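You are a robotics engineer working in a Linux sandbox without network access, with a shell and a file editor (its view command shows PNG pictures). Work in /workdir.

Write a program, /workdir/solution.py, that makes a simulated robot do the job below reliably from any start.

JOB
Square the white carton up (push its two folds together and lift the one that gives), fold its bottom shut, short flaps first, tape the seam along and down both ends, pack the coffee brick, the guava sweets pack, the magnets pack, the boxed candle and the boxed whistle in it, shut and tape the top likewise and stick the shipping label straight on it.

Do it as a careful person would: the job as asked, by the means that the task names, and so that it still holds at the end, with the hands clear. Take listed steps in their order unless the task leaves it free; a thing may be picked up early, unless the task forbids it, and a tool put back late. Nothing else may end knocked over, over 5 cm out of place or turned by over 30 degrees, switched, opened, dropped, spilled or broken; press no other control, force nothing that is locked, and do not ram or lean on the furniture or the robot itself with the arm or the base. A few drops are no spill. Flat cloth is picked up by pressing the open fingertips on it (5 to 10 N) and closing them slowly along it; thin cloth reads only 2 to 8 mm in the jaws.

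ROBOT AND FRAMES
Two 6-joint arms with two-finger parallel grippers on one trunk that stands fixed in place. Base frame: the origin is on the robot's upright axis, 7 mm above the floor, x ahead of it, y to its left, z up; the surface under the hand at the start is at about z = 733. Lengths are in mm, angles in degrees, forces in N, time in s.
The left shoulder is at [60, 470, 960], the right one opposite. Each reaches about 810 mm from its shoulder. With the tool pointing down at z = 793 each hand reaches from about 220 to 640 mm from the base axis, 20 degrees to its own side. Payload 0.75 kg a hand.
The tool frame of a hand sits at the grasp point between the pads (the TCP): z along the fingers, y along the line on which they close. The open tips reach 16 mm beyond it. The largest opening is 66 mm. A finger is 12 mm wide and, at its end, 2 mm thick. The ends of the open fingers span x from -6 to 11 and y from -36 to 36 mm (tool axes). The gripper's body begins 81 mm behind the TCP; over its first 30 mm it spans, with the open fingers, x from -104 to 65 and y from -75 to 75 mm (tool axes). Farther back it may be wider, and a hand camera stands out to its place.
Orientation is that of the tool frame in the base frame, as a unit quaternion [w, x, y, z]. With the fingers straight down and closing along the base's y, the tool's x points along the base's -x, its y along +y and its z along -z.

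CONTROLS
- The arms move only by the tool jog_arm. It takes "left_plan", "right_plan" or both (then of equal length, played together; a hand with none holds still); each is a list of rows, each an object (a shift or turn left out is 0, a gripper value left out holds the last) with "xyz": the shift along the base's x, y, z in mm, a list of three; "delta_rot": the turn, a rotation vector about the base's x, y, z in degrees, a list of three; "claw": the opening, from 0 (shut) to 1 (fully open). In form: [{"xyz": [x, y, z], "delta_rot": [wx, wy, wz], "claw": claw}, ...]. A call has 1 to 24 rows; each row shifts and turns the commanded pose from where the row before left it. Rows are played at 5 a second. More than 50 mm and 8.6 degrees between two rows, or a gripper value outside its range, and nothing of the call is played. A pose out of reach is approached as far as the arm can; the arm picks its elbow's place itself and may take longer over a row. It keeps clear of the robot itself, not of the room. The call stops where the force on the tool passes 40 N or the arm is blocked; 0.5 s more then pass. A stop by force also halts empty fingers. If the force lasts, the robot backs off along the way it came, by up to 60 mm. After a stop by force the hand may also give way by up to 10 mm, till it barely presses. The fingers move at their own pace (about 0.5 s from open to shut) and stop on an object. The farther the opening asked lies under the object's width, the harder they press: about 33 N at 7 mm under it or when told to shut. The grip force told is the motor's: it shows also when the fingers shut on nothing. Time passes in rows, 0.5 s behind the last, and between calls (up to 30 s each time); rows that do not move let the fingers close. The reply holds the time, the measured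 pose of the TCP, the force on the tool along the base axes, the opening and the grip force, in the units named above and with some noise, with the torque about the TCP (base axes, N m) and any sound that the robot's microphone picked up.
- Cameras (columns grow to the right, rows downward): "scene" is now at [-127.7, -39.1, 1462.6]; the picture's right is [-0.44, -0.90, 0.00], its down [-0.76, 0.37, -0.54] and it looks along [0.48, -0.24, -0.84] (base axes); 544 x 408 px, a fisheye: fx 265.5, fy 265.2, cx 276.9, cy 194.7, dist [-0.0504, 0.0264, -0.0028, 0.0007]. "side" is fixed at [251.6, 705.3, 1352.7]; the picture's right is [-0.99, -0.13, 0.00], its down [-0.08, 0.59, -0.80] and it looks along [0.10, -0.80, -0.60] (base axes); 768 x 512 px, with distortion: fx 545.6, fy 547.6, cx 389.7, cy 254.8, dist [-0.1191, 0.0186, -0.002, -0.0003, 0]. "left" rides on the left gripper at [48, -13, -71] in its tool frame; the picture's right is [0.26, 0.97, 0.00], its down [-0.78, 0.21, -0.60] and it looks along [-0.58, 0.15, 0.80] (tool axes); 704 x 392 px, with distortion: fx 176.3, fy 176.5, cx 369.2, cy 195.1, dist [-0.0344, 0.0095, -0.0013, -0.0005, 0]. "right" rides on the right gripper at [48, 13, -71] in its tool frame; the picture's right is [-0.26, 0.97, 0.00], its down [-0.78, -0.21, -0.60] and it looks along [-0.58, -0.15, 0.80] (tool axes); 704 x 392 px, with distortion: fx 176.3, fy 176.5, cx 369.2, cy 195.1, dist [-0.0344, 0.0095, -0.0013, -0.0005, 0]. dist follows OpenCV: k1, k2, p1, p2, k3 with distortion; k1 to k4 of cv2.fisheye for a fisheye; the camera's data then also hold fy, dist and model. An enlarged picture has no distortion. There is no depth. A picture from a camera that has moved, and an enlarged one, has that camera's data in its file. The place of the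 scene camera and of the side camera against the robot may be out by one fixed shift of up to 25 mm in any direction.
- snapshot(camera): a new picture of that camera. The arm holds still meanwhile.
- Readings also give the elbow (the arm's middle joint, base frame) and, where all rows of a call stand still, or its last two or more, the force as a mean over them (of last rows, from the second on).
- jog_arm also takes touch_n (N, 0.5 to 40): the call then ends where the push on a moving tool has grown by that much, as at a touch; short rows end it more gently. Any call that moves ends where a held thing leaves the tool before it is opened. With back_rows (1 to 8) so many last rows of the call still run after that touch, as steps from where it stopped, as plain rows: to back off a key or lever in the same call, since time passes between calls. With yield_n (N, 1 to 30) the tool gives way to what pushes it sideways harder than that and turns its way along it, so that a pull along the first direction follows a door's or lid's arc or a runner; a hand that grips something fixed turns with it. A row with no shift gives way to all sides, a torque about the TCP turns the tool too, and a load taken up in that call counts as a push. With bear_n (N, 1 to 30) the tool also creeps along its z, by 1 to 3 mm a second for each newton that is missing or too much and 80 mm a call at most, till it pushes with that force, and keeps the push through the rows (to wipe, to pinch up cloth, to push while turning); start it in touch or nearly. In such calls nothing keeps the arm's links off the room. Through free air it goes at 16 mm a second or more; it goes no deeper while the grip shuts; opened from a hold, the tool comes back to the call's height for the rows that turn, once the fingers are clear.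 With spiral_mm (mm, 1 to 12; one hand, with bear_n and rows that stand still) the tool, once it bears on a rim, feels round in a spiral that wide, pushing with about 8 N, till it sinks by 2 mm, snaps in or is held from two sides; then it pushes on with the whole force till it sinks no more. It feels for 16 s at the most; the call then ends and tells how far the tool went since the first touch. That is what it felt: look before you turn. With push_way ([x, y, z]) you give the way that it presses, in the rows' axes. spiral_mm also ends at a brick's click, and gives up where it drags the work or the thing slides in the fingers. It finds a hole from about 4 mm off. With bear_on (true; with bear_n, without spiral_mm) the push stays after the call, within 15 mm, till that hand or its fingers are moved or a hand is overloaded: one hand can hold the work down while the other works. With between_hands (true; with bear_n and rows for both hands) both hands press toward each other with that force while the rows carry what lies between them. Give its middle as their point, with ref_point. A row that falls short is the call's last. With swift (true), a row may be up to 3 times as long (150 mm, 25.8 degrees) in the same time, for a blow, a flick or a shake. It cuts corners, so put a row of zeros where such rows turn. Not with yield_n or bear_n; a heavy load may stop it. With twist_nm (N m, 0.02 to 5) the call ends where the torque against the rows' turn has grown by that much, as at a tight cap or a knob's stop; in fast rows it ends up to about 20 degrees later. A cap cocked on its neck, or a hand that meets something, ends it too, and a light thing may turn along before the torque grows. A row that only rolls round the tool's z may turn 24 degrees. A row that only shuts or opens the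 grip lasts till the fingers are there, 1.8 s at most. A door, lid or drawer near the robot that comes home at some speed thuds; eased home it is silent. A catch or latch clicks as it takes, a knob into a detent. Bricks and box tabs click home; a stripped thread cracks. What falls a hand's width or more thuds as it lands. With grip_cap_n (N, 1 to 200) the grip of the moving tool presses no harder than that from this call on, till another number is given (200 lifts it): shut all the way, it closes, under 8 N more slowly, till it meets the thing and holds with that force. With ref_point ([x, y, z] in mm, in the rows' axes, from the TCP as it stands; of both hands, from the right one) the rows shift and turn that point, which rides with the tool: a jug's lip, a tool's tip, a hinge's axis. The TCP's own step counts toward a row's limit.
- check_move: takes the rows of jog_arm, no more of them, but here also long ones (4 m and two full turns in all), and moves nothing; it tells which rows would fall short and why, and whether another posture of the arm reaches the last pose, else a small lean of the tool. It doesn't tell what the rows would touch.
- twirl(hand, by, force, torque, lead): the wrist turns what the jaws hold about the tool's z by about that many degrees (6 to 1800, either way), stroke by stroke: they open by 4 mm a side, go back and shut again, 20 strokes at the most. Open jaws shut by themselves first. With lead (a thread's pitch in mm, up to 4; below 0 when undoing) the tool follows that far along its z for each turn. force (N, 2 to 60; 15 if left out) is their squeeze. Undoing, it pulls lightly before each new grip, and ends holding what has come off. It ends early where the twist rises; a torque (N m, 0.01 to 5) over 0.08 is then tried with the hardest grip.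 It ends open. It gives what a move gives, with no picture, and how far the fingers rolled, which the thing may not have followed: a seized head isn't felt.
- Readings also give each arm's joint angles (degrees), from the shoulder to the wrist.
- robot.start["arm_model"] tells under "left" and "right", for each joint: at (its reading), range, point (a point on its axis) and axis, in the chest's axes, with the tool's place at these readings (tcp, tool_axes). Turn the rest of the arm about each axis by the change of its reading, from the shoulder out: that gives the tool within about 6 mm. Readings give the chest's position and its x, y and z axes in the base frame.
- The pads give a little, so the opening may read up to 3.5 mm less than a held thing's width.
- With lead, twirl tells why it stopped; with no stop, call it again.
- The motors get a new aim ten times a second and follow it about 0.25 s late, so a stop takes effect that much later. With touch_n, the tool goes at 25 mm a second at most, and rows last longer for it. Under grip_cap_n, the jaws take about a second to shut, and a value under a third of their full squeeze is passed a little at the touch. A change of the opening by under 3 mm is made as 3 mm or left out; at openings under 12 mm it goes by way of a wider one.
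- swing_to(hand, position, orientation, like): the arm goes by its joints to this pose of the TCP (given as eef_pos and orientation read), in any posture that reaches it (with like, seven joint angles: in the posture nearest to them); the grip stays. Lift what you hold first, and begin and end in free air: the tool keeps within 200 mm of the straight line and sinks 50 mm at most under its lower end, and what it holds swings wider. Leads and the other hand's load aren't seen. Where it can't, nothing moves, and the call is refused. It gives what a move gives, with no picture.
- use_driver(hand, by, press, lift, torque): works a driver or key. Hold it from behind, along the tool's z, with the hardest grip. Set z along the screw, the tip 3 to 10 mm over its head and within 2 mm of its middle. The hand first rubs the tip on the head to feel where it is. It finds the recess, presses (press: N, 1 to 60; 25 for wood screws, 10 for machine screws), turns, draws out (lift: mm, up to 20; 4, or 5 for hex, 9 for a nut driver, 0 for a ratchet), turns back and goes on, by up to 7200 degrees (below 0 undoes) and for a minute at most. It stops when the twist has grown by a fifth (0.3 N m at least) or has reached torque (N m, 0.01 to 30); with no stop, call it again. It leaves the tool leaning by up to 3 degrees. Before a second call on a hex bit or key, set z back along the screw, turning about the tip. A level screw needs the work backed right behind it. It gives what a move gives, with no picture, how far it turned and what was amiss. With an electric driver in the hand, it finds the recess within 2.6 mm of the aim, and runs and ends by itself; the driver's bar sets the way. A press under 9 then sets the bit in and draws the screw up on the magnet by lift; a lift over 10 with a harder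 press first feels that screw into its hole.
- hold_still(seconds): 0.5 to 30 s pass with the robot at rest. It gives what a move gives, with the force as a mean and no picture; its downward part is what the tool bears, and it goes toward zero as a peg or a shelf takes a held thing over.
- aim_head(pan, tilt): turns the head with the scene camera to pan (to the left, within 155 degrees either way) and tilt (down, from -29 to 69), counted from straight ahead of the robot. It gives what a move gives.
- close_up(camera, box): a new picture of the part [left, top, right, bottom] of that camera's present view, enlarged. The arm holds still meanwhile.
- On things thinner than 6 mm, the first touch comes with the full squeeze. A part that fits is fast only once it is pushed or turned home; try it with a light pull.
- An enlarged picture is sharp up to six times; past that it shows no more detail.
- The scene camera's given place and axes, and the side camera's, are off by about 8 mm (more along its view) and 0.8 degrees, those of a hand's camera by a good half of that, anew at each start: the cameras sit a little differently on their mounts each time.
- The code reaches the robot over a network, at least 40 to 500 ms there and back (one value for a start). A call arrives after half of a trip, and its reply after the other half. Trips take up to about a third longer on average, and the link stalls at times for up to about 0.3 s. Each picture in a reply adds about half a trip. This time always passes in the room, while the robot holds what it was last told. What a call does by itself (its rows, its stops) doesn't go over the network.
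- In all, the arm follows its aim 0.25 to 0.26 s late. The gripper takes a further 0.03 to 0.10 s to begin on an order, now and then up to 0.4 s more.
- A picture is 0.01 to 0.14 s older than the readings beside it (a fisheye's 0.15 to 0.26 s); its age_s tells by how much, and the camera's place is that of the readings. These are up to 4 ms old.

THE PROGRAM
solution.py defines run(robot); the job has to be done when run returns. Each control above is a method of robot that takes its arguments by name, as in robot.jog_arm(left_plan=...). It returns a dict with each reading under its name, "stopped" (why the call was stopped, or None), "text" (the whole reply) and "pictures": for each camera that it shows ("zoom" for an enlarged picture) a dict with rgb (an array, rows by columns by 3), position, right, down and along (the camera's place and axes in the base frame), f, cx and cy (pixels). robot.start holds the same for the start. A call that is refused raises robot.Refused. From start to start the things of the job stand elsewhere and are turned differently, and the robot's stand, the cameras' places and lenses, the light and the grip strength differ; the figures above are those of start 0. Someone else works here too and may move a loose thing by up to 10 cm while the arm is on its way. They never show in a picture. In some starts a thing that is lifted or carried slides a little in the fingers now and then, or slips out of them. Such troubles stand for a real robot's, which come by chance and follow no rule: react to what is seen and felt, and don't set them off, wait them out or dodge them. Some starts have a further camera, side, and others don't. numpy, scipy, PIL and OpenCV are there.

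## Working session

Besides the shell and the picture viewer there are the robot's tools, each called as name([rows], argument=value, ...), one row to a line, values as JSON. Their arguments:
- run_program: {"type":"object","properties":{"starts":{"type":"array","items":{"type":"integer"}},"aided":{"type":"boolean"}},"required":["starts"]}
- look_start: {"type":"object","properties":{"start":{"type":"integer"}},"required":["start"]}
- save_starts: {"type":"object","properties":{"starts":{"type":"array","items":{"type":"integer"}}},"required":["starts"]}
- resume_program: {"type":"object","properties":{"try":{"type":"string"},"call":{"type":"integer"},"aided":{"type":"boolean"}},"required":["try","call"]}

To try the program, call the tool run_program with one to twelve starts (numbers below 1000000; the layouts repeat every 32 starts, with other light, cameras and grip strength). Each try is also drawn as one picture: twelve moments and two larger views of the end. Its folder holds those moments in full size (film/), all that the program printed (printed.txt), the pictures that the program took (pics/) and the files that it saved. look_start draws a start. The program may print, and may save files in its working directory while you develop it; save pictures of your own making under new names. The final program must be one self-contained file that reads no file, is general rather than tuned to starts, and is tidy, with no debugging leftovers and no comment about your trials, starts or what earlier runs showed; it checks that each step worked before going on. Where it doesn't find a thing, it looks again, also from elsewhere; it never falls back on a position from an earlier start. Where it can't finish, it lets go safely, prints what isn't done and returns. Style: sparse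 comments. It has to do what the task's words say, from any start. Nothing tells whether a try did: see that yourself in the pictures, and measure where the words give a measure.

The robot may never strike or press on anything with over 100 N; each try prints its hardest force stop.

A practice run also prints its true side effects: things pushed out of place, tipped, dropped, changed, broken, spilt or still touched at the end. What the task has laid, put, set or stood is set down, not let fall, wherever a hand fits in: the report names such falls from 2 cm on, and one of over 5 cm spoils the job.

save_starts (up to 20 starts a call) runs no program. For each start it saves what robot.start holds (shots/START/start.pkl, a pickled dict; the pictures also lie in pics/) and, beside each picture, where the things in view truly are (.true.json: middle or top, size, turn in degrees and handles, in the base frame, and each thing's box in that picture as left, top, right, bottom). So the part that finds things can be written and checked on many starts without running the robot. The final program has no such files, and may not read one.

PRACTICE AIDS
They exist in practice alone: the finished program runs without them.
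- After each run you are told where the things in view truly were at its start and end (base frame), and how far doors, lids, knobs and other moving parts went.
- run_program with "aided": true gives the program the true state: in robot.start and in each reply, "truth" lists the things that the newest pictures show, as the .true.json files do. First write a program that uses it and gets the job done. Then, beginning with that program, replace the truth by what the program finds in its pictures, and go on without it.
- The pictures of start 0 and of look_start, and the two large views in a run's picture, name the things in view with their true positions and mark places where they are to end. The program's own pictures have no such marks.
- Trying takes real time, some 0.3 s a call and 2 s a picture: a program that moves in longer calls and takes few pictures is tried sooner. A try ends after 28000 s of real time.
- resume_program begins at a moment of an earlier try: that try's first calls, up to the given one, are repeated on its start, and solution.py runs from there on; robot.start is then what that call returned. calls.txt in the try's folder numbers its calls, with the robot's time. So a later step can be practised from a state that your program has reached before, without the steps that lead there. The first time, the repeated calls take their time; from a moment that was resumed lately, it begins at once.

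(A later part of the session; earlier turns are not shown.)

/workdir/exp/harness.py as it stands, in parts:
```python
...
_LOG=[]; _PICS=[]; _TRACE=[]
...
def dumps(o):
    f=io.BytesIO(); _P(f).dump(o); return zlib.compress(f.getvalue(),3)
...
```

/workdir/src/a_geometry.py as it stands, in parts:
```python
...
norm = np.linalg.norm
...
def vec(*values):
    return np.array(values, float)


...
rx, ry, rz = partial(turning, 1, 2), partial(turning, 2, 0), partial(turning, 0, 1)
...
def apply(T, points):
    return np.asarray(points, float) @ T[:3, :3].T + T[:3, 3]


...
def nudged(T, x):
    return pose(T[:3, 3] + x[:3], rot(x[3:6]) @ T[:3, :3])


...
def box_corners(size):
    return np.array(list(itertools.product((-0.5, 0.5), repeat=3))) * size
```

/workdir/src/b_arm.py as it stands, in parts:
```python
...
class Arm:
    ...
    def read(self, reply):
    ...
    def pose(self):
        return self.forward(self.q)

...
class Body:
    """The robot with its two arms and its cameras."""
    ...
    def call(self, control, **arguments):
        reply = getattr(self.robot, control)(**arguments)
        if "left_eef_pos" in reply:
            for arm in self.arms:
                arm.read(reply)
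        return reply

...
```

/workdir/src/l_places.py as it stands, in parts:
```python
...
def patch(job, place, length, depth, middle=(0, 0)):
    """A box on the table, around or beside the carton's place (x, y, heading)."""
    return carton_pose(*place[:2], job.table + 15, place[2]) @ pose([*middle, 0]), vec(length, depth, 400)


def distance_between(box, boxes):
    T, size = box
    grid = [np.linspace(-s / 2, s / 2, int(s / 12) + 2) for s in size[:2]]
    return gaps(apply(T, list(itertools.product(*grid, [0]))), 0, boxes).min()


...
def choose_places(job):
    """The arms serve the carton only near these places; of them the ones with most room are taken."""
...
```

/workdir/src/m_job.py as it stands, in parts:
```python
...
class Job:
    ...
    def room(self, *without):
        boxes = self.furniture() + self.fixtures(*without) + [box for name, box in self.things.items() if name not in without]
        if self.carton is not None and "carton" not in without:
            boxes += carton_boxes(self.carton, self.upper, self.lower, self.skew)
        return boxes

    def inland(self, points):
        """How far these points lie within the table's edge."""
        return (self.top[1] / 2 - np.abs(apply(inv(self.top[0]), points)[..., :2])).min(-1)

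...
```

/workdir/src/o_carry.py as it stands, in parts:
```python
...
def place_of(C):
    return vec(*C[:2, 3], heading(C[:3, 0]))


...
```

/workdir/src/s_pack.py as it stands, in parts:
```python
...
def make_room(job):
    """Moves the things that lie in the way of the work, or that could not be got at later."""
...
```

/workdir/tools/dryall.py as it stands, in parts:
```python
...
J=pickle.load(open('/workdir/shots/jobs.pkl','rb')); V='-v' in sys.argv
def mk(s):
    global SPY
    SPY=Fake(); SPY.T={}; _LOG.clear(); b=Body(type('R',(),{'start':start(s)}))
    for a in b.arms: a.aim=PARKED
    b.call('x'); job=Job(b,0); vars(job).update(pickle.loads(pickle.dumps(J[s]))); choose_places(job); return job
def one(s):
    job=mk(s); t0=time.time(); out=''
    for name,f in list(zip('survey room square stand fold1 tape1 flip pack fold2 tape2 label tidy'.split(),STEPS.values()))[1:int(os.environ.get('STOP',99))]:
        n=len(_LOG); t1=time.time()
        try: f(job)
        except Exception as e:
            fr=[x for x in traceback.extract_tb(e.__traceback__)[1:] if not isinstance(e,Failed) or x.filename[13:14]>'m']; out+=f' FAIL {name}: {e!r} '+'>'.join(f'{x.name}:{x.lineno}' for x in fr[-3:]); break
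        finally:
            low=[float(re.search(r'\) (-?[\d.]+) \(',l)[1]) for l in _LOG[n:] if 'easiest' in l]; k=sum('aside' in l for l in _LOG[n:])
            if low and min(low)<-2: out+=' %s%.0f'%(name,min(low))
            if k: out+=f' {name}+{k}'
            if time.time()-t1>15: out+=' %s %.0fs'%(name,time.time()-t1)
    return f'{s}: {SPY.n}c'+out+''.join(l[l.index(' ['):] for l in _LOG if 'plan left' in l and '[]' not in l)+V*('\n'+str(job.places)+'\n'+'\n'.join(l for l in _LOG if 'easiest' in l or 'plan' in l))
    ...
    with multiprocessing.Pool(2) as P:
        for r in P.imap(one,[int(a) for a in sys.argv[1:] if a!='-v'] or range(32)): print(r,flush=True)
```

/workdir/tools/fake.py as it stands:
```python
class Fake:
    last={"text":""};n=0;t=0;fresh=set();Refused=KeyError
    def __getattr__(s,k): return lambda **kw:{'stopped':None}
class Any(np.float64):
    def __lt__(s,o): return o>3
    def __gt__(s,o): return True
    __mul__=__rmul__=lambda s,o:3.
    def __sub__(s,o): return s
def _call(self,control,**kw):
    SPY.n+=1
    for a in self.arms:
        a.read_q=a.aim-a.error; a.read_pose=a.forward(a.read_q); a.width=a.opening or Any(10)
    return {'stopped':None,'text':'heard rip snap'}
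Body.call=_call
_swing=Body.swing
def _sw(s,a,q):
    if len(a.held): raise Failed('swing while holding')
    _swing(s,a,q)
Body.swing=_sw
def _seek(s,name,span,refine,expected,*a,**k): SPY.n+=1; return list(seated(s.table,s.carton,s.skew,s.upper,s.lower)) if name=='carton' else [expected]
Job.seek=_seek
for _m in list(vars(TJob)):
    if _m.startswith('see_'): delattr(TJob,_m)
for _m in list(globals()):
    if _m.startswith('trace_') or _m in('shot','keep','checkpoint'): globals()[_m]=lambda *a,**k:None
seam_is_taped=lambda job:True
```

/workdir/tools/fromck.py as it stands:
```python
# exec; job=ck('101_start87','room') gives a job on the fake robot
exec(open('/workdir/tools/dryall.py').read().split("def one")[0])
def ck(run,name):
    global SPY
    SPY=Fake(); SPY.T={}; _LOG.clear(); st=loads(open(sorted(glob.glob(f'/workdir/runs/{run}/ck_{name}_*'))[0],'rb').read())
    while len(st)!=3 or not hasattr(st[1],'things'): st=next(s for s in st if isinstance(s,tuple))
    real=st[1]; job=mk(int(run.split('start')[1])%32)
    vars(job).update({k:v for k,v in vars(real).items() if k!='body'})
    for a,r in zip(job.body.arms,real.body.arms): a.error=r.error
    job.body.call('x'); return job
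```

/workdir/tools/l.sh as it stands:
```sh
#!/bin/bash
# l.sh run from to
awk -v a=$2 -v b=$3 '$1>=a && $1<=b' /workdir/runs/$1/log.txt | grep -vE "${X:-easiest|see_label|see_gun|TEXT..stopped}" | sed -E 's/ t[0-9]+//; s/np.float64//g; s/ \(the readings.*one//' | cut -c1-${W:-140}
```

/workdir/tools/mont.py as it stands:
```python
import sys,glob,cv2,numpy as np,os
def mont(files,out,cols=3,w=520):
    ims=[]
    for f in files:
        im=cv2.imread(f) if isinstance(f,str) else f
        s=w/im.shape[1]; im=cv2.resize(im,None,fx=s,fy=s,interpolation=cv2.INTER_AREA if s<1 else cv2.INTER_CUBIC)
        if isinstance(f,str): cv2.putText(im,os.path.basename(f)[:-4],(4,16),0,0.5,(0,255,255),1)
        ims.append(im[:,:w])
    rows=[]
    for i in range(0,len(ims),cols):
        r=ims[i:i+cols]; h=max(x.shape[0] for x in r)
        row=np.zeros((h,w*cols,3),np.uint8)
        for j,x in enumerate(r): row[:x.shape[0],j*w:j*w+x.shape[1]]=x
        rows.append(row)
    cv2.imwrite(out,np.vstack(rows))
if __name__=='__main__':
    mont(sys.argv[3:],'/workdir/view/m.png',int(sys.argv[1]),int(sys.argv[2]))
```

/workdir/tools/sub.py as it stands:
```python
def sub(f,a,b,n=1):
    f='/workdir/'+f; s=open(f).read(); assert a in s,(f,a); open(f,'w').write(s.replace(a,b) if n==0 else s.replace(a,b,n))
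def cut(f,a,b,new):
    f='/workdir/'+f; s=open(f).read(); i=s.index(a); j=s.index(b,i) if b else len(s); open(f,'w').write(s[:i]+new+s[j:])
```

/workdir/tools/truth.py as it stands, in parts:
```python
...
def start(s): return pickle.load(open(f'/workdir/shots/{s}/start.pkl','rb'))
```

save_starts(starts=[100,101,102,103,104,105,106,107,108,109,110,111,112,113,114,115,116,117,118,119])

```text
shots/100: start.pkl, pics/000_scene.true.json, pics/000_right.true.json, pics/000_left.true.json, pics/000_side.true.json
shots/101: start.pkl, pics/000_scene.true.json, pics/000_right.true.json, pics/000_left.true.json, pics/000_side.true.json
shots/102: start.pkl, pics/000_scene.true.json, pics/000_right.true.json, pics/000_left.true.json, pics/000_side.true.json
shots/103: start.pkl, pics/000_scene.true.json, pics/000_right.true.json, pics/000_left.true.json, pics/000_side.true.json
shots/104: start.pkl, pics/000_scene.true.json, pics/000_right.true.json, pics/000_left.true.json, pics/000_side.true.json
shots/105: start.pkl, pics/000_scene.true.json, pics/000_right.true.json, pics/000_left.true.json, pics/000_side.true.json
shots/106: start.pkl, pics/000_scene.true.json, pics/000_right.true.json, pics/000_left.true.json, pics/000_side.true.json
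shots/107: start.pkl, pics/000_scene.true.json, pics/000_right.true.json, pics/000_left.true.json, pics/000_side.true.json
shots/108: start.pkl, pics/000_scene.true.json, pics/000_right.true.json, pics/000_left.true.json, pics/000_side.true.json
shots/109: start.pkl, pics/000_scene.true.json, pics/000_right.true.json, pics/000_left.true.json, pics/000_side.true.json
shots/110: start.pkl, pics/000_scene.true.json, pics/000_right.true.json, pics/000_left.true.json, pics/000_side.true.json
shots/111: start.pkl, pics/000_scene.true.json, pics/000_right.true.json, pics/000_left.true.json, pics/000_side.true.json
shots/112: start.pkl, pics/000_scene.true.json, pics/000_right.true.json, pics/000_left.true.json, pics/000_side.true.json
shots/113: start.pkl, pics/000_scene.true.json, pics/000_right.true.json, pics/000_left.true.json, pics/000_side.true.json
shots/114: start.pkl, pics/000_scene.true.json, pics/000_right.true.json, pics/000_left.true.json, pics/000_side.true.json
shots/115: start.pkl, pics/000_scene.true.json, pics/000_right.true.json, pics/000_left.true.json, pics/000_side.true.json
shots/116: start.pkl, pics/000_scene.true.json, pics/000_right.true.json, pics/000_left.true.json, pics/000_side.true.json
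shots/117: start.pkl, pics/000_scene.true.json, pics/000_right.true.json, pics/000_left.true.json, pics/000_side.true.json
shots/118: start.pkl, pics/000_scene.true.json, pics/000_right.true.json, pics/000_left.true.json, pics/000_side.true.json
shots/119: start.pkl, pics/000_scene.true.json, pics/000_right.true.json, pics/000_left.true.json, pics/000_side.true.json
```

save_starts(starts=[120,121,122,123,124,125,126,127,128,129,130,131,132,133,134,135,136,137,138,139])

```text
shots/120: start.pkl, pics/000_scene.true.json, pics/000_right.true.json, pics/000_left.true.json, pics/000_side.true.json
shots/121: start.pkl, pics/000_scene.true.json, pics/000_right.true.json, pics/000_left.true.json, pics/000_side.true.json
shots/122: start.pkl, pics/000_scene.true.json, pics/000_right.true.json, pics/000_left.true.json, pics/000_side.true.json
shots/123: start.pkl, pics/000_scene.true.json, pics/000_right.true.json, pics/000_left.true.json, pics/000_side.true.json
shots/124: start.pkl, pics/000_scene.true.json, pics/000_right.true.json, pics/000_left.true.json, pics/000_side.true.json
shots/125: start.pkl, pics/000_scene.true.json, pics/000_right.true.json, pics/000_left.true.json, pics/000_side.true.json
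shots/126: start.pkl, pics/000_scene.true.json, pics/000_right.true.json, pics/000_left.true.json, pics/000_side.true.json
shots/127: start.pkl, pics/000_scene.true.json, pics/000_right.true.json, pics/000_left.true.json, pics/000_side.true.json
shots/128: start.pkl, pics/000_scene.true.json, pics/000_right.true.json, pics/000_left.true.json, pics/000_side.true.json
shots/129: start.pkl, pics/000_scene.true.json, pics/000_right.true.json, pics/000_left.true.json, pics/000_side.true.json
shots/130: start.pkl, pics/000_scene.true.json, pics/000_right.true.json, pics/000_left.true.json, pics/000_side.true.json
shots/131: start.pkl, pics/000_scene.true.json, pics/000_right.true.json, pics/000_left.true.json, pics/000_side.true.json
shots/132: start.pkl, pics/000_scene.true.json, pics/000_right.true.json, pics/000_left.true.json, pics/000_side.true.json
shots/133: start.pkl, pics/000_scene.true.json, pics/000_right.true.json, pics/000_left.true.json, pics/000_side.true.json
shots/134: start.pkl, pics/000_scene.true.json, pics/000_right.true.json, pics/000_left.true.json, pics/000_side.true.json
shots/135: start.pkl, pics/000_scene.true.json, pics/000_right.true.json, pics/000_left.true.json, pics/000_side.true.json
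shots/136: start.pkl, pics/000_scene.true.json, pics/000_right.true.json, pics/000_left.true.json, pics/000_side.true.json
shots/137: start.pkl, pics/000_scene.true.json, pics/000_right.true.json, pics/000_left.true.json, pics/000_side.true.json
shots/138: start.pkl, pics/000_scene.true.json, pics/000_right.true.json, pics/000_left.true.json, pics/000_side.true.json
shots/139: start.pkl, pics/000_scene.true.json, pics/000_right.true.json, pics/000_left.true.json, pics/000_side.true.json
```

save_starts(starts=[140,141,142,143,144,145,146,147,148,149,150,151,152,153,154,155,156,157,158,159])

```text
shots/140: start.pkl, pics/000_scene.true.json, pics/000_right.true.json, pics/000_left.true.json, pics/000_side.true.json
shots/141: start.pkl, pics/000_scene.true.json, pics/000_right.true.json, pics/000_left.true.json, pics/000_side.true.json
shots/142: start.pkl, pics/000_scene.true.json, pics/000_right.true.json, pics/000_left.true.json, pics/000_side.true.json
shots/143: start.pkl, pics/000_scene.true.json, pics/000_right.true.json, pics/000_left.true.json, pics/000_side.true.json
shots/144: start.pkl, pics/000_scene.true.json, pics/000_right.true.json, pics/000_left.true.json, pics/000_side.true.json
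shots/145: start.pkl, pics/000_scene.true.json, pics/000_right.true.json, pics/000_left.true.json, pics/000_side.true.json
shots/146: start.pkl, pics/000_scene.true.json, pics/000_right.true.json, pics/000_left.true.json, pics/000_side.true.json
shots/147: start.pkl, pics/000_scene.true.json, pics/000_right.true.json, pics/000_left.true.json, pics/000_side.true.json
shots/148: start.pkl, pics/000_scene.true.json, pics/000_right.true.json, pics/000_left.true.json, pics/000_side.true.json
shots/149: start.pkl, pics/000_scene.true.json, pics/000_right.true.json, pics/000_left.true.json, pics/000_side.true.json
shots/150: start.pkl, pics/000_scene.true.json, pics/000_right.true.json, pics/000_left.true.json, pics/000_side.true.json
shots/151: start.pkl, pics/000_scene.true.json, pics/000_right.true.json, pics/000_left.true.json, pics/000_side.true.json
shots/152: start.pkl, pics/000_scene.true.json, pics/000_right.true.json, pics/000_left.true.json, pics/000_side.true.json
shots/153: start.pkl, pics/000_scene.true.json, pics/000_right.true.json, pics/000_left.true.json, pics/000_side.true.json
shots/154: start.pkl, pics/000_scene.true.json, pics/000_right.true.json, pics/000_left.true.json, pics/000_side.true.json
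shots/155: start.pkl, pics/000_scene.true.json, pics/000_right.true.json, pics/000_left.true.json, pics/000_side.true.json
shots/156: start.pkl, pics/000_scene.true.json, pics/000_right.true.json, pics/000_left.true.json, pics/000_side.true.json
shots/157: start.pkl, pics/000_scene.true.json, pics/000_right.true.json, pics/000_left.true.json, pics/000_side.true.json
shots/158: start.pkl, pics/000_scene.true.json, pics/000_right.true.json, pics/000_left.true.json, pics/000_side.true.json
shots/159: start.pkl, pics/000_scene.true.json, pics/000_right.true.json, pics/000_left.true.json, pics/000_side.true.json
```

save_starts(starts=[160,161,162,163,164,165,166,167,168,169,170,171,172,173,174,175,176,177,178,179])

```text
shots/160: start.pkl, pics/000_scene.true.json, pics/000_right.true.json, pics/000_left.true.json, pics/000_side.true.json
shots/161: start.pkl, pics/000_scene.true.json, pics/000_right.true.json, pics/000_left.true.json, pics/000_side.true.json
shots/162: start.pkl, pics/000_scene.true.json, pics/000_right.true.json, pics/000_left.true.json, pics/000_side.true.json
shots/163: start.pkl, pics/000_scene.true.json, pics/000_right.true.json, pics/000_left.true.json, pics/000_side.true.json
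shots/164: start.pkl, pics/000_scene.true.json, pics/000_right.true.json, pics/000_left.true.json, pics/000_side.true.json
shots/165: start.pkl, pics/000_scene.true.json, pics/000_right.true.json, pics/000_left.true.json, pics/000_side.true.json
shots/166: start.pkl, pics/000_scene.true.json, pics/000_right.true.json, pics/000_left.true.json, pics/000_side.true.json
shots/167: start.pkl, pics/000_scene.true.json, pics/000_right.true.json, pics/000_left.true.json, pics/000_side.true.json
shots/168: start.pkl, pics/000_scene.true.json, pics/000_right.true.json, pics/000_left.true.json, pics/000_side.true.json
shots/169: start.pkl, pics/000_scene.true.json, pics/000_right.true.json, pics/000_left.true.json, pics/000_side.true.json
shots/170: start.pkl, pics/000_scene.true.json, pics/000_right.true.json, pics/000_left.true.json, pics/000_side.true.json
shots/171: start.pkl, pics/000_scene.true.json, pics/000_right.true.json, pics/000_left.true.json, pics/000_side.true.json
shots/172: start.pkl, pics/000_scene.true.json, pics/000_right.true.json, pics/000_left.true.json, pics/000_side.true.json
shots/173: start.pkl, pics/000_scene.true.json, pics/000_right.true.json, pics/000_left.true.json, pics/000_side.true.json
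shots/174: start.pkl, pics/000_scene.true.json, pics/000_right.true.json, pics/000_left.true.json, pics/000_side.true.json
shots/175: start.pkl, pics/000_scene.true.json, pics/000_right.true.json, pics/000_left.true.json, pics/000_side.true.json
shots/176: start.pkl, pics/000_scene.true.json, pics/000_right.true.json, pics/000_left.true.json, pics/000_side.true.json
shots/177: start.pkl, pics/000_scene.true.json, pics/000_right.true.json, pics/000_left.true.json, pics/000_side.true.json
shots/178: start.pkl, pics/000_scene.true.json, pics/000_right.true.json, pics/000_left.true.json, pics/000_side.true.json
shots/179: start.pkl, pics/000_scene.true.json, pics/000_right.true.json, pics/000_left.true.json, pics/000_side.true.json
```

```bash
cd /workdir && head -c 500 shots/100/pics/000_scene.true.json; cat > tools/stands.py <<'EOF'
import json,glob,numpy as np,os,pickle
def T(s):
    o={}
    for f in glob.glob(f'/workdir/shots/{s}/pics/*.true.json'):
        d=json.load(open(f)); d=d if isinstance(d,list) else d.get('things',d)
        for t in d: o[t['name']]=(np.array(t.get('middle',t.get('top'))),t.get('turn',0))
    return o
S={}
for s in sorted(int(d) for d in os.listdir('/workdir/shots') if d.isdigit() and int(d)>31):
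    a,b=T(s%32),T(s); n=[k for k in a if k in b]
    S[s]=np.median([b[k][0]-a[k][0] for k in n],0)
    if np.abs(S[s][:2]).max()>12: print(s,s%32,S[s].round(),np.ptp([b[k][0]-a[k][0] for k in n],axis=0).max(),end='; ')
pickle.dump(S,open('/workdir/shots/stands.pkl','wb'))
EOF
python3 tools/stands.py
```

```text
{"time_s": 0.0, "things": [{"name": "white carton", "centre": [412.0, 122.0, 745.0], "size": [240.0, 101.0, 4.0], "yaw": -87.0, "tilt": 0, "foot_top_z": [743.0, 747.0]}, {"name": "coffee brick", "centre": [292.0, 342.0, 761.0], "size": [100.0, 55.0, 36.0], "yaw": -87.0, "tilt": 0, "foot_top_z": [743.0, 779.0], "box": [181, 268, 218, 293]}, {"name": "white carton inside", "top": [368.0, 120.0, 832.0], "size": [228.0, 158.0], "yaw": -87.0}, {"name": "guava sweets pack", "centre": [397.0, 394.0, 75Traceback (most recent call last):
  File "/workdir/tools/stands.py", line 11, in <module>
    S[s]=np.median([b[k][0]-a[k][0] for k in n],0)
                    ~~~~~~~^~~~~~~~
TypeError: unsupported operand type(s) for -: 'NoneType' and 'NoneType'
```

```bash
cd /workdir && sed -i "s/t.get('middle',/t.get('centre',/" tools/stands.py && python3 tools/stands.py | tr -d '.' | tr -s ' '
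```

```text
113 17 [-16 -99 11] 10; 114 18 [-50 -2 -11] 10; 120 24 [51 49 15] 10; 123 27 [ 15 -157 8] 10; 128 0 [ 122 -361 11] 10; 130 2 [177 117 9] 10; 131 3 [-52 -48 -11] 10; 137 9 [44 56 10] 10; 146 18 [-102 -351 0] 3810; 152 24 [51 49 16] 10; 160 0 [ 18 -320 15] 4430; 163 3 [-52 -48 -9] 10; 176 16 [15 99 11] 10; 178 18 [-50 -2 -12] 10; 
```

```bash
cd /workdir && cat > /tmp/t.py <<'EOF'
import json,glob,sys
for s in sys.argv[1:]:
    o={}
    for f in glob.glob(f'/workdir/shots/{s}/pics/*.true.json'):
        for t in json.load(open(f))['things']:
            if 'flap' not in t['name'] and 'wall' not in t['name'] and 'inside' not in t['name']: o[t['name'][-9:]]=[int(v) for v in t.get('centre',t.get('top'))[:2]]+[int(t.get('yaw',0))]
    print(s,str(o).replace(' ','').replace("'",''))
EOF
python3 /tmp/t.py 0 128 160 18 146 113 176; python3 tools/mont.py 3 420 shots/128/pics/000_scene.png shots/146/pics/000_scene.png shots/160/pics/000_scene.png
```

```text
0 {tecarton:[329,-43,-111],feebrick:[250,196,-95],eetspack:[334,241,-98],netspack:[594,80,8],edcandle:[519,202,58],dwhistle:[550,-88,-132],inglabel:[621,-266,-109]}
128 {tecarton:[451,-404,-111],feebrick:[371,-165,-95],eetspack:[455,-119,-98],netspack:[716,-280,8],edcandle:[640,-158,58],dwhistle:[672,-449,-132],inglabel:[743,-627,-109]}
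160 {feebrick:[451,-119,-140],eetspack:[542,-146,-143],netspack:[612,-445,-37],edcandle:[645,-305,13],dwhistle:[462,-533,-177],inglabel:[386,-709,-154],tapegun:[25,-667,-64]}
18 {feebrick:[331,232,-75],eetspack:[440,255,-36],netspack:[611,369,-166],edcandle:[541,236,93],dwhistle:[656,101,-35],inglabel:[645,-156,-94]}
146 {tecarton:[327,-284,-150],feebrick:[398,-70,-120],eetspack:[491,-130,-81],netspack:[693,-171,149],edcandle:[549,-215,48],dwhistle:[535,-392,-80],inglabel:[346,-566,-139],elfeeder:[363,-586,-139],tapegun:[78,-684,-49]}
113 {tecarton:[344,-93,-86],feebrick:[338,203,-94],eetspack:[413,120,-113],netspack:[548,58,87],edcandle:[549,203,-95],dwhistle:[576,-71,121],inglabel:[542,-374,-82],elfeeder:[568,-370,-82],tapegun:[358,-564,6]}
176 {tecarton:[356,0,-87],feebrick:[325,249,-72],eetspack:[450,283,82],netspack:[537,198,13],edcandle:[595,311,126],dwhistle:[626,46,-38],inglabel:[585,-303,-97]}
```

View /workdir/view/m.png

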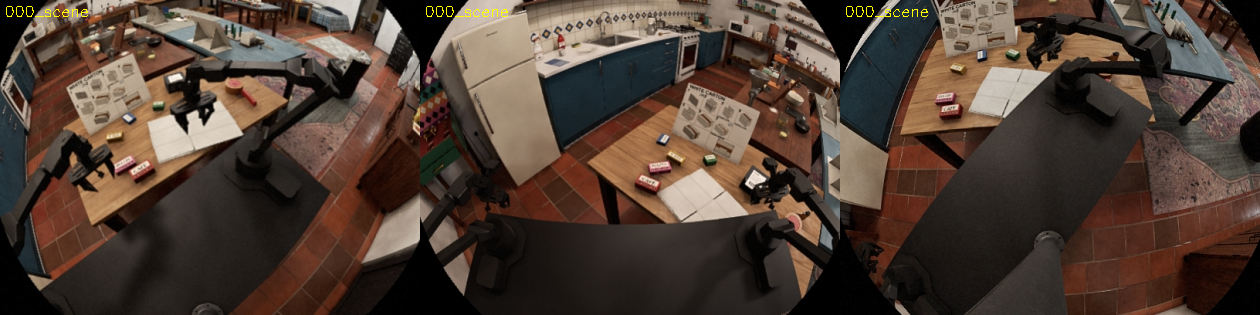

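```bash
cd /workdir; python3 - <<'EOF'
exec(open('tools/sub.py').read())
sub('tools/dryall.py',"b=Body(type('R',(),{'start':start(s)}))","b=Body(type('R',(),{'start':start(s%32)}))")
sub('tools/dryall.py',"pickle.dumps(J[s]))); choose_places(job); return job","""pickle.dumps(J[s%32])))
    if s>31:
        r=np.random.default_rng(s); d=ST.get(s%1024,0*Z)+r.normal(size=3)*[3,3,0]; M=pose(d,rz(r.normal()*.4))
        job.table+=d[2]; job.top=(M@job.top[0],job.top[1]); job.leaflet=[(M@T,z) for T,z in job.leaflet]; job.things={n:(M@T,z) for n,(T,z) in job.things.items()}
        for k in 'carton gun gun_home label'.split(): setattr(job,k,M@getattr(job,k))
        for a in b.arms: a.error=r.normal(size=6)*[.9,.3,.5,2.5,1.4,2.3]
        b.call('x')
        for n in r.choice(list(job.things),int(os.environ.get('MOVE',0))):
            for _ in range(20):
                T,z=job.things[n]; T=nudged(T,np.r_[rz(r.uniform(0,360))@X*r.uniform(40,100),0,0,r.normal()*10])
                if distance_between((T,z),job.room(n)[2:]+[patch(job,place_of(job.carton),420,274)])>8 and job.inland(apply(T,box_corners(z))).min()>10 and T[0,3]>235 and min(norm((T[:3,3]-a.shoulder)[:2]) for a in b.arms)<720: job.things[n]=T,z; break
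    choose_places(job); return job
ST=pickle.load(open('/workdir/shots/stands.pkl','rb')); ST[78]=vec(-41,-59,0)""")
sub('tools/dryall.py',"""            if k: out""","""            if any('plan drag' in l for l in _LOG[n:]): out+=' drag'
            if k and V: out""")
sub('tools/dryall.py',"print(r,flush=True)","print(r,end='; ',flush=True)")
EOF
(time python3 tools/dryall.py 78 113 114 120 123 128 130 131 137 176 $(seq 100 112) 115 116 117 118 119 121 122 124 125 126 127 129) 2>&1 | tail -45
```

```text
78: 490c; 113: 502c; 114: 421c; 120: 470c; 123: 505c drag; 128: 109c room 22s FAIL square: Failed('the left arm does not reach') open_carton:12>square_up:70 ['coffee brick', 'guava sweets pack']; 130: 500c; 131: 452c; 137: 446c drag; 176: 428c; 100: 421c; 101: 426c; 102: 488c; 103: 471c; 104: 525c; 105: 483c; 106: 468c; 107: 488c; 108: 511c stand-6; 109: 464c; 110: 466c; 111: 457c; 112: 468c; 115: 414c; 116: 422c; 117: 433c; 118: 457c; 119: 438c drag; 121: 441c; 122: 436c; 124: 542c pack 19s ['boxed candle']; 125: 425c; 126: 455c; 127: 456c; 129: 457c; 
real	5m19.804s
user	10m3.889s
sys	0m3.014s
```

```bash
cd /workdir && cat src/n_square.py | sed -n 1,108p; cat > /tmp/r.py <<'EOF'
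exec(open('/workdir/tools/fromck.py').read())
job=mk(128); print(apply(job.top[0],box_corners([*job.top[1],0]))[::2,:2].round().tolist(), job.gun[:2,3].round(), job.label[:2,3].round(),job.places,[(T[:2,3].round(),s) for T,s in job.leaflet])
make_room(job); print([l for l in _LOG if 'plan' in l])
EOF
python3 /tmp/r.py | sed 's/np.float64//g'
```

```text
# ---------------------------------------------------------------- squaring the carton up

FLAT = 88.0


def ground_frame(C, skew):
    """The middle of the wall that a lying carton rests on: x away from the robot, y to the left."""
    return C @ pose(hinge(1, 1, skew)[:3, 3] * [1, 1, 0] + BOARD / 2 * Y, np.stack([-Z, X, -Y], 1))


def fold_pin(y, z, lean=26):
    """The shut left fingers at the left fold."""
    return pose([0, y, z], rx(-lean) @ rz(-90) @ DOWN) @ pose([1.5, 0, -TIP])


def fold_hook(y, z):
    """The outer finger of the open right hand."""
    return fingertip([0, y, z], rx(22) @ DOWN, -33)


def tip_on_fold(angle):
    return fold_hook(-120 - 174 * cos(angle), 3.5 + 174 * sin(angle))


def astride_fold(angle, off=0):
    return fold_hook(-124 - off - 174 * cos(angle) + np.interp(angle, [2, 70, 90], [22, 7, 0]), max(4, 174 * sin(angle) - 19))


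def lock_push(head, pitch, roll, height, fold, off=0):
    """The shut left fingers on the left bottom flap of the lying carton."""
    point = apply(inv(ground_frame(np.eye(4), 0)), on_flap(0, fold, (off, -height, 72)))
    return fingertip(point, pointing(-head - (95 - fold) / 95 * (80 - head) / 2, pitch, roll))


LOCK_CHOICES = (40, 55, 70), (5, 20, 35), (-90, -60, -30, 0, 30, 60, 90), (-55, -25, 15)


def square_up(job):
    """Opens the flat carton, and creases its left bottom flap, which then keeps it square."""
    body, (left, right) = job.body, job.body.arms
    F = ground_frame(job.carton, job.skew)

    def pressure(angle, force):
        return force * F[:3, :3] @ vec(0, cos(angle), -sin(angle))

    def swing_up(way, start, end, rows, force):
        angles = np.linspace(start, end, rows)
        forces = [pressure(a * (0.415 if way is tip_on_fold else 1), force) for a in angles]
        strokes = [stroke(right, [F @ way(a) for a in angles], push=[pushing(f, (3, -33, TIP)) for f in forces])]
        pins = [fold_pin(120, pin_height + np.interp(a, [78, 88], [0, 26]), np.interp(a, [45, 75, 88], [26, 35, 52])) for a in angles]
        strokes.append(stroke(left, [F @ T for T in pins], push=[pushing(f * [-1, -1, 0] - (10 if end < 20 else 4) * Z) for f in forces]))
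        body.play(*strokes)
        trace_square(job, F, end, tips())

    def tips():
        return apply(inv(F) @ left.pose, [-1.5, 0, TIP]), apply(inv(F) @ right.pose, [3.3, -33, TIP])

    job.fly((left, [F @ fold_pin(132, 60), F @ fold_pin(116, 0)], 0),
            (right, [F @ T for T in (fold_hook(-325, 60 + 174 * cos(job.skew)), tip_on_fold(2), tip_on_fold(70), astride_fold(97))], OPENING))
    F = ground_frame(job.see_carton(), job.skew)
    body.lines((left, F @ fold_pin(134, 20)), (right, F @ fold_hook(-303, 18)), step=12)
    body.lines((left, F @ fold_pin(134, 7)), (right, F @ fold_hook(-303, 5)), step=4)
    body.touch_down(left, right)
    pin, hook = tips()
    F, pin_height = shifted(F, (hook[2] - 0.7) * Z), pin[2] - hook[2] + 0.7
    log("touch", pin[2], hook[2])
    body.lines((left, F @ fold_pin(134, pin_height)), (right, F @ fold_hook(-303, 8.5)), step=3, learn=False)
    body.settle(right, within=1)
    F = F @ pose([0, tips()[1][1] + 294, 0])
    body.line(left, F @ fold_pin(116, pin_height), step=4, push=pushing(pressure(0, -7) - 5 * Z))
    if job.skew > 75:
        for stage in (1.6, 1.6, 2, 17), (1.6, 14, 6, 17), (14, 35, 6, 10):
            swing_up(tip_on_fold, *stage)
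        if norm(np.subtract(*tips())) < 381:
            raise Failed("the carton's fold slipped off the finger")
        swing_up(tip_on_fold, 35, 72, 8, 6)
        down = zip(np.linspace(70, 15, 10), np.linspace(0, -20, 10))
        body.play(stroke(right, [F @ shifted(tip_on_fold(angle), off * Y) for angle, off in down]), learn=False)
        body.line(right, F @ astride_fold(14, 45), F @ astride_fold(12, 25), step=8)
    body.line(right, F @ astride_fold(12), step=5, learn=False)
    for stage in (12, 45, 10, 3), (45, 68, 7, 4), (68, 97, 11, 12), (97, 92, 3, 18):
        swing_up(astride_fold, *stage)
    body.line(left, F @ fold_pin(140, 45, 52), F @ fold_pin(185, 110, 40))
    job.carton, job.skew = F @ inv(ground_frame(np.eye(4), 0)), 0
    F = ground_frame(job.see_carton(), job.skew)
    if abs(job.skew) > 7:
        raise Failed("the carton did not come square")
    for _ in range(3):
        if job.upper[0] < 40:
            lock_square(job)
    body.line(right, F @ shifted(astride_fold(91), vec(0, -10, 15)), F @ shifted(astride_fold(91), vec(0, -40, 60)), step=10)
    job.see_carton()
    if abs(job.skew) > 12:
        raise Failed("the carton did not stay square")


def lock_square(job):
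    body, left = job.body, job.body.left
    F, boxes = ground_frame(job.carton, job.skew), carton_boxes(job.carton)
    choice, q = easiest(left, lambda *c: [F @ lock_push(*c, *at) for at in ((0, 30), (0,), (45,), (90,))], LOCK_CHOICES,
                        job.room("carton") + boxes[:1] + boxes[2:], 0)
    job.fly((left, q, 0))
    body.line(left, F @ lock_push(*choice, 0, 10))
    body.play(stroke(left, [F @ lock_push(*choice, fold) for fold in np.linspace(0, 90, 22)]), learn=False)
    trace_flaps(job, "lock")
    body.play(stroke(left, [F @ lock_push(*choice, fold, off) for fold, off in np.linspace((86, 8), (0, 30), 16)]), learn=False)
    job.upper[0] = 42
    job.see_carton()
[[225.0, -1082.0], [330.0, 167.0], [973.0, -1145.0], [1077.0, 105.0]] [ 470. -876.] [ 745. -629.] {'squaring': (428, -160, 74), 'work': (395, -170, 103.71428571428571), 'packing': (395, 51.0, 97)} [(array([ 875., -260.]), array([ 16., 432., 309.]))]
['2 t0 plan aside coffee br left (180, 45, -0.2, 0, 0) (372 -169) (610 85)', '18 t0 plan aside guava swe right (180, 0, 0, 0, 0) (456 -124) (370 15)', '34 t0 plan aside guava swe left (0, 0, 0, 0, 0) (370 15) (370 75)', '49 t0 plan aside coffee br left (0, -45, 0, 0, 0) (610 85) (370 -45)', "63 t0 plan left ['coffee brick', 'guava sweets pack']"]
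```

```bash
cd /workdir && (MOVE=2 STOP=8 python3 tools/dryall.py $(seq 2048 2111) > /tmp/fuzz.txt 2>&1 &) ; export X="easiest|see_label|see_gun|see_carton|TEXT..stopped" W=150; tools/l.sh 110_start99 84 94;  tools/l.sh 110_start99 103 145 | grep -E "plan|picked|TROUB|coffee|guava"; echo; tools/l.sh 110_start93 258 272; echo; X=easiest tools/l.sh 110_start90 190 209; X=easiest tools/l.sh 110_start90 535 570 | cut -c1-200
```

```text
85 see_thing 76/77 guava swe (-0 1 -0; 0.7) (50 30)
85 plan aside coffee br left (180, 0, 0, 0, 0) (259 264) (295 325)
88 see_thing 68/75 coffee br (-0 0 0; -0.1) (55 36)
94 TEXT ['stopped in row 6 (left hand): the force on the tool passed its limit at 48 N']
94 TROUBLE a move was stopped in row 6 (left hand): the force on the tool passed its limit at 48 N make_room:2469>move_aside:2448>pick:2334>line:385>m
115 see_thing 0/34! 15/51! 22/22! 23/51! 0/34! 26/26 coffee br (-0 0 -0; -0.1) (55 36)
116 see_thing 50/51 guava swe (-0 1 -0; 0.4) (50 30)
119 plan aside coffee br left (0, 30, 0, -12, 11) (222 212) (295 325)
122 see_thing 49/49 coffee br (-0 1 -0; 0.1) (55 36)
128 TROUBLE a move was stopped in row 2 (left hand): the force on the tool passed its limit at 42 N make_room:2469>move_aside:2448>pick:2335>settle:37
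137 see_thing 23/23 coffee br (-0 0 -0; -0.2) (55 36)
138 see_thing 48/51 guava swe (-0 1 -0; 0.4) (50 30)
141 plan aside coffee br left (0, 45, 0, -12, 6) (221 201) (295 325)
144 see_thing 49/49 coffee br (-0 0 -0; -0.2) (55 36)

264 see_thing 57/63 coffee br (-0 0 0; -0.2) (55 36)
272 picked coffee brick 0.00 [ 1.6 -2.2  1.4 -0.4 -0.3  0.2]
272 TROUBLE the coffee brick is not in the fingers fill:2649>pack_one:2484>pick:2339

193 see_held_gun 72/83 roller err (2 3 -3) slid (3 -1 -4 0 10 -1) 21.70
201 see_held_gun 76/87 roller err (4 5 -4) slid (0 0 1 0 0 0) 21.70
207 deep 12.70 (-3 -2 5)
209 TROUBLE no free way for the right arm tape_seam:2633>lay_tape:2158>fly:1318>travel:811
536 aim (-106 0 26) read (-104 0 27) true (-107 9 29) F (-4 3 -4) 12.70 (-2 -2 -1)
540 see_held_gun 69/89 roller err (2 -1 -5) slid (-5 -5 2 0 2 0) 12.70
541 aim (-106 0 12) read (-109 1 12) true (-107 5 17) F (0 1 -1) 12.70 (-2 -2 -1)
542 TEXT ['heard: rip']
542 aim (-35 0 12) read (-41 4 6) true (-38 8 12) F (-4 3 -2) 12.70 (-2 -2 -1)
547 TEXT ['heard: snap, rip']
548 aim (120 0 12) read (121 6 5) true (124 8 11) F (-7 2 -3) 12.70 (-2 -1 -1)
549 TEXT ['heard: snap']
550 aim (142 -5 -12) read (143 -2 -10) true (148 1 -8) F (-8 3 -2) 12.70 (-2 -1 -1)
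551 TEXT ['heard: rip']
551 aim (136 -5 -18) read (130 -3 -21) true (136 0 -20) F (4 0 -3) 12.90 (-2 -1 -1)
552 aim (134 -5 -42) read (130 -4 -39) true (136 -2 -38) F (4 0 -2) 12.90 (-2 -1 -1)
553 TEXT ['heard: rip']
553 aim (131 -5 -42) read (130 -4 -39) true (137 -2 -39) F (5 -1 -1) 13.00 (-2 -1 -1)
554 TEXT ['heard: rip']
554 aim (129 -5 -42) read (129 -3 -44) true (135 1 -43) F (12 -4 -7) 13.00 (-2 -1 -1)
555 TEXT ['heard: snap']
555 aim (129 -5 -42) read (130 -2 -48) true (139 1 -47) F (12 -2 -8) 13.30 (-2 -1 -1)
556 aim (161 -5 70) read (161 -4 65) true (166 -3 72) F (9 -3 -5) 12.90 (-2 -1 -1)
564 see_gun 118/127 (-1 3 -0; 0.6)
567 see_carton 51/61 at (320 -158 106) err (1 2 0 1) skew 0 (89 88 89 89) W88 B[90 90? 90? 90?] T[90 90 90 90]
570 tape (17 0 0 8 0 0 0 0 23 28) (0 0 0 0 0 0 0 0 40 32) (0 0 0 0 0 0 50 50 0 0)
570 TROUBLE the tape does not cover the seam and both ends tape_seam:2639
```

```bash
cd /workdir && export X="easiest|see_label|see_gun|see_carton|TEXT..stopped" W=150; tools/l.sh 110_start93 250 330 | grep -E "plan|picked|TROUB|coffee"; sed -n '262,273p' runs/110_start93/calls.txt | cut -c1-200; ls runs/110_start93 | head -30 | tr '\n' ' '; ls runs/110_start93/pics | sed -n '1,3p'; head -8 runs/110_start93/log.txt | cut -c1-200;  head -8 runs/110_start99/log.txt | cut -c1-200; cat exp/harness.py | head -60
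```

```text
257 plan coffee br l (180, 10) 1
264 see_thing 57/63 coffee br (-0 0 0; -0.2) (55 36)
272 picked coffee brick 0.00 [ 1.6 -2.2  1.4 -0.4 -0.3  0.2]
272 TROUBLE the coffee brick is not in the fingers fill:2649>pack_one:2484>pick:2339
285 see_thing 0/32! 32/43 coffee br (-0 0 -0; 0.3) (55 36)
289 plan coffee br l (0, 10) 2
293 see_thing 52/64 coffee br (-0 0 0; 0.3) (55 36)
297 picked coffee brick 54.70 [-0.7  0.1 -1.  -0.   0.  -0.1]
303 see_held 56/61 coffee br (2 0 1; -0.4) slid (-1 0 -1 0 0 0)
307 coffee brick  in K (57 -33 -28) want (57 -31 -19) yaw 0.33 tilt 0 e (2 0 -2 0 0 0) 63.70 carton (-3 1 0)
307 plan guava swe l (0, -30) 2
314 picked guava sweets pack 49.30 [ 1.3  0.5 -0.9  0.2 -0.1  0.1]
328 plan boxed can l (180, 10) 5
262 586.7 s jog_arm
263 586.9 s close_up
264 587.2 s snapshot
265 589.0 s jog_arm
266 590.1 s jog_arm
267 591.2 s jog_arm
268 592.3 s jog_arm
269 593.4 s jog_arm
270 595.3 s jog_arm
271 596.4 s jog_arm
272 601.5 s jog_arm
273 603.2 s hold_still
calls.txt ck_flip_257.pkl ck_fold1_142.pkl ck_fold2_447.pkl ck_label_613.pkl ck_pack_395.pkl ck_room_46.pkl ck_square_88.pkl ck_stand_100.pkl ck_survey_45.pkl ck_tape1_234.pkl ck_tape2_549.pkl ck_tidy_615.pkl film film.png kp_0032_calib.pkl kp_0037_see_carton.pkl kp_0038_see_label.pkl kp_0039_see_gun.pkl kp_0040_see_thing.pkl kp_0041_see_thing.pkl kp_0042_see_thing.pkl kp_0043_see_thing.pkl kp_0044_see_thing.pkl kp_0048_see_carton.pkl kp_0054_see_carton.pkl kp_0056_see_carton.pkl kp_0080_see_carton.pkl kp_0085_see_carton.pkl kp_0087_see_carton.pkl 000_left.json
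000_left.png
000_right.json
32 t70 calib 734.85 [276, 193, 267, 160, 188, 210, 195, 120, 166, 187, 252, 289] [0.4 0.5 0.4 0.5 0.6 0.4 0.6 0.5 0.5 0.6 0.4 0.5 0.9 0.8] [-2.9 11.4  0.6  0.3 -0.6 -0.4] [ 0.2  0.1  0.4 -0.4 -1.   0.
36 t70 leaflet 62.00 62.00 (195 168 134)
37 t70 see_carton 72/72 at (407 -4 69) err (0 -1 -2 0) skew 88 (0 0 0 0) W2? B[0? 0? 0? 0?] T[0? 0? 0? 0?]
38 t70 see_label 34/34 (-1 -1 -3; -0.5)
39 t70 see_gun 125/135 (-0 -1 -3; 0.2)
40 t70 see_thing 40/41 coffee br (0 -0 -3; -0.7) (55 36)
41 t70 see_thing 48/51 guava swe (1 0 -3; 0.4) (50 30)
42 t70 see_thing 48/48 boxed can (1 -0 -3; -0.7) (40 38)
31 t71 calib 734.14 [251, 182, 204, 255, 344, 236, 207, 86, 186, 70, 328, 225] [0.4 0.3 0.4 0.5 0.4 0.3 0.4 0.6 0.4 0.4 0.4 0.4 1.  1.1] [-18.1  -1.5  -3.5   0.6   0.6  -0.5] [ 0.9  0.3 -0.4 -2.1  1.5
35 t71 leaflet 62.00 62.00 (195 154 134)
36 t71 see_carton 55/60 at (345 -83 116) err (-5 -1 0 -1) skew 88 (0 0 0 0) W2? B[0? - 0? 0?] T[0? 0? 0? 0?]
37 t71 see_label 34/34 (-7 -3 1; 0.3)
38 t71 see_gun 125/134 (-6 -1 -0; 0.9)
39 t71 see_thing 45/51 coffee br (-4 -0 -0; -0.4) (55 36)
40 t71 see_thing 39/39 guava swe (-5 -0 0; -1.2) (50 30)
41 t71 see_thing 48/48 boxed can (-3 -2 0; 0.1) (40 38)


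# ================= development harness
import pickle, io, base64, zlib, time, traceback, json
np.set_printoptions(precision=1,suppress=True,linewidth=220)
_LOG=[]; _PICS=[]; _TRACE=[]
def ii(v): return '('+' '.join('%d'%round(x) for x in v)+')'
def _fmt(a):
    if isinstance(a,(float,np.floating)): return '%.2f'%a
    return str(a)
def log(*a): _LOG.append('%d t%.0f '%(SPY.n,SPY.t)+' '.join(map(_fmt,a)))
def gauged(t,G):
    t=dict(t)
    for k in('centre','pivot','handles'):
        if k in t: t[k]=apply(G,t[k]).round(1).tolist()
    if 'yaw' in t: t['yaw']=round(float(t['yaw']+heading(G[:3,0])),1)
    return t
def gauge(job):
    A=np.array([job.things[n][0][:3,3] for n in THINGS]+[job.label[:3,3],apply(job.gun,29*Z)]); B=np.array([SPY.T[n]['centre'] for n in [*THINGS,'shipping label','red tape gun']])
    a,b=A-A.mean(0),B-B.mean(0); M=rz(atan2(np.cross(b,a)[:,2].sum(),(a*b)[:,:2].sum())); G=pose(A.mean(0)-M@B.mean(0),M)
    SPY.T={k:gauged(t,G) for k,t in SPY.T.items()}; SPY.T['gauge']={'T':G}; log('gauge',G[:3,3],heading(M[:,0]),'worst',np.abs(apply(G,B)-A).max())
class Spy:
    def __init__(s,robot,n=0):
        s._r=robot; s.start=robot.start; s.Refused=robot.Refused; s.n=n; s.T={'right wall':{'now':2}}; s.fresh=set(); s.t=robot.start.get('time_s',0); s.note(robot.start)
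    def note(s,r):
        if r.get('truth'): s.fresh={t['name'].replace('white carton ','') for t in r['truth']}
        for t in r.get('truth') or []: s.T[t['name'].replace('white carton ','')]=gauged(t,s.T.get('gauge',{}).get('T',np.eye(4)))
    def __getattr__(s,k):
        if k.startswith('__'): raise AttributeError(k)
        def f(**kw):
            r=getattr(s._r,k)(**kw); s.n+=1; s.note(r); s.t=r.get('time_s',s.t); s.last=r
            _TRACE.append((s.n,k,{a:b for a,b in r.items() if a not in('pictures','text')},kw))
            if k not in('snapshot','close_up'):
                x=[l for l in r['text'].split('\n') if not l.startswith(('left_','right_','chest','head','time','left joints','right joints','stops so far'))]
                if x: log('TEXT',x)
            return r
        return f
class _P(pickle.Pickler):
    def persistent_id(s,o):
        if isinstance(o,Spy): return '@spy'
        if isinstance(o,(type,type(ii))) and globals().get(o.__name__) is o and o.__module__==__name__: return o.__name__
class _U(pickle.Unpickler):
    def persistent_load(s,n): return SPY if n=='@spy' else globals()[n]
def dumps(o):
    f=io.BytesIO(); _P(f).dump(o); return zlib.compress(f.getvalue(),3)
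def loads(b): return _U(io.BytesIO(zlib.decompress(b))).load()
def checkpoint(name,state):
    SPY.hold_still(seconds=.5); slim(state[0]); state[1].overview=[]
    open('ck_%s_%d.pkl'%(name,SPY.n),'wb').write(dumps((state,SPY.T))); log('CHECKPOINT',name,'real %.0f'%(time.time()-_T0))
def keep(name,*o): open('kp_%04d_%s.pkl'%(SPY.n,name),'wb').write(dumps((o,{k:SPY.T[k] for k in SPY.fresh})))
def shot(b,name,cam='side',at=None,size=300):
    if cam=='side':
        if at is None: rgb=SPY.snapshot(camera='side')['pictures']['side']['rgb']
        else:
            v=b.views['side']; uv=np.clip(v.project(box_corners([size*.6]*3)+at),0,[768,512])
            rgb=SPY.close_up(camera='side',box=[int(x) for x in np.r_[uv.min(0),uv.max(0)]])['pictures']['zoom']['rgb']
    else: rgb=(b.snapshot(cam) if at is None else b.close_up(cam,box_corners([size*.6]*3)+at)).rgb
    cv2.imwrite('v_%04d_%s.jpg'%(SPY.n,name),np.array(rgb,np.uint8)[...,::-1])
def angles():
    n=['right wall']+[a+' '+b+' flap' for b in('bottom','top') for a in('left','right','front','back')]
```

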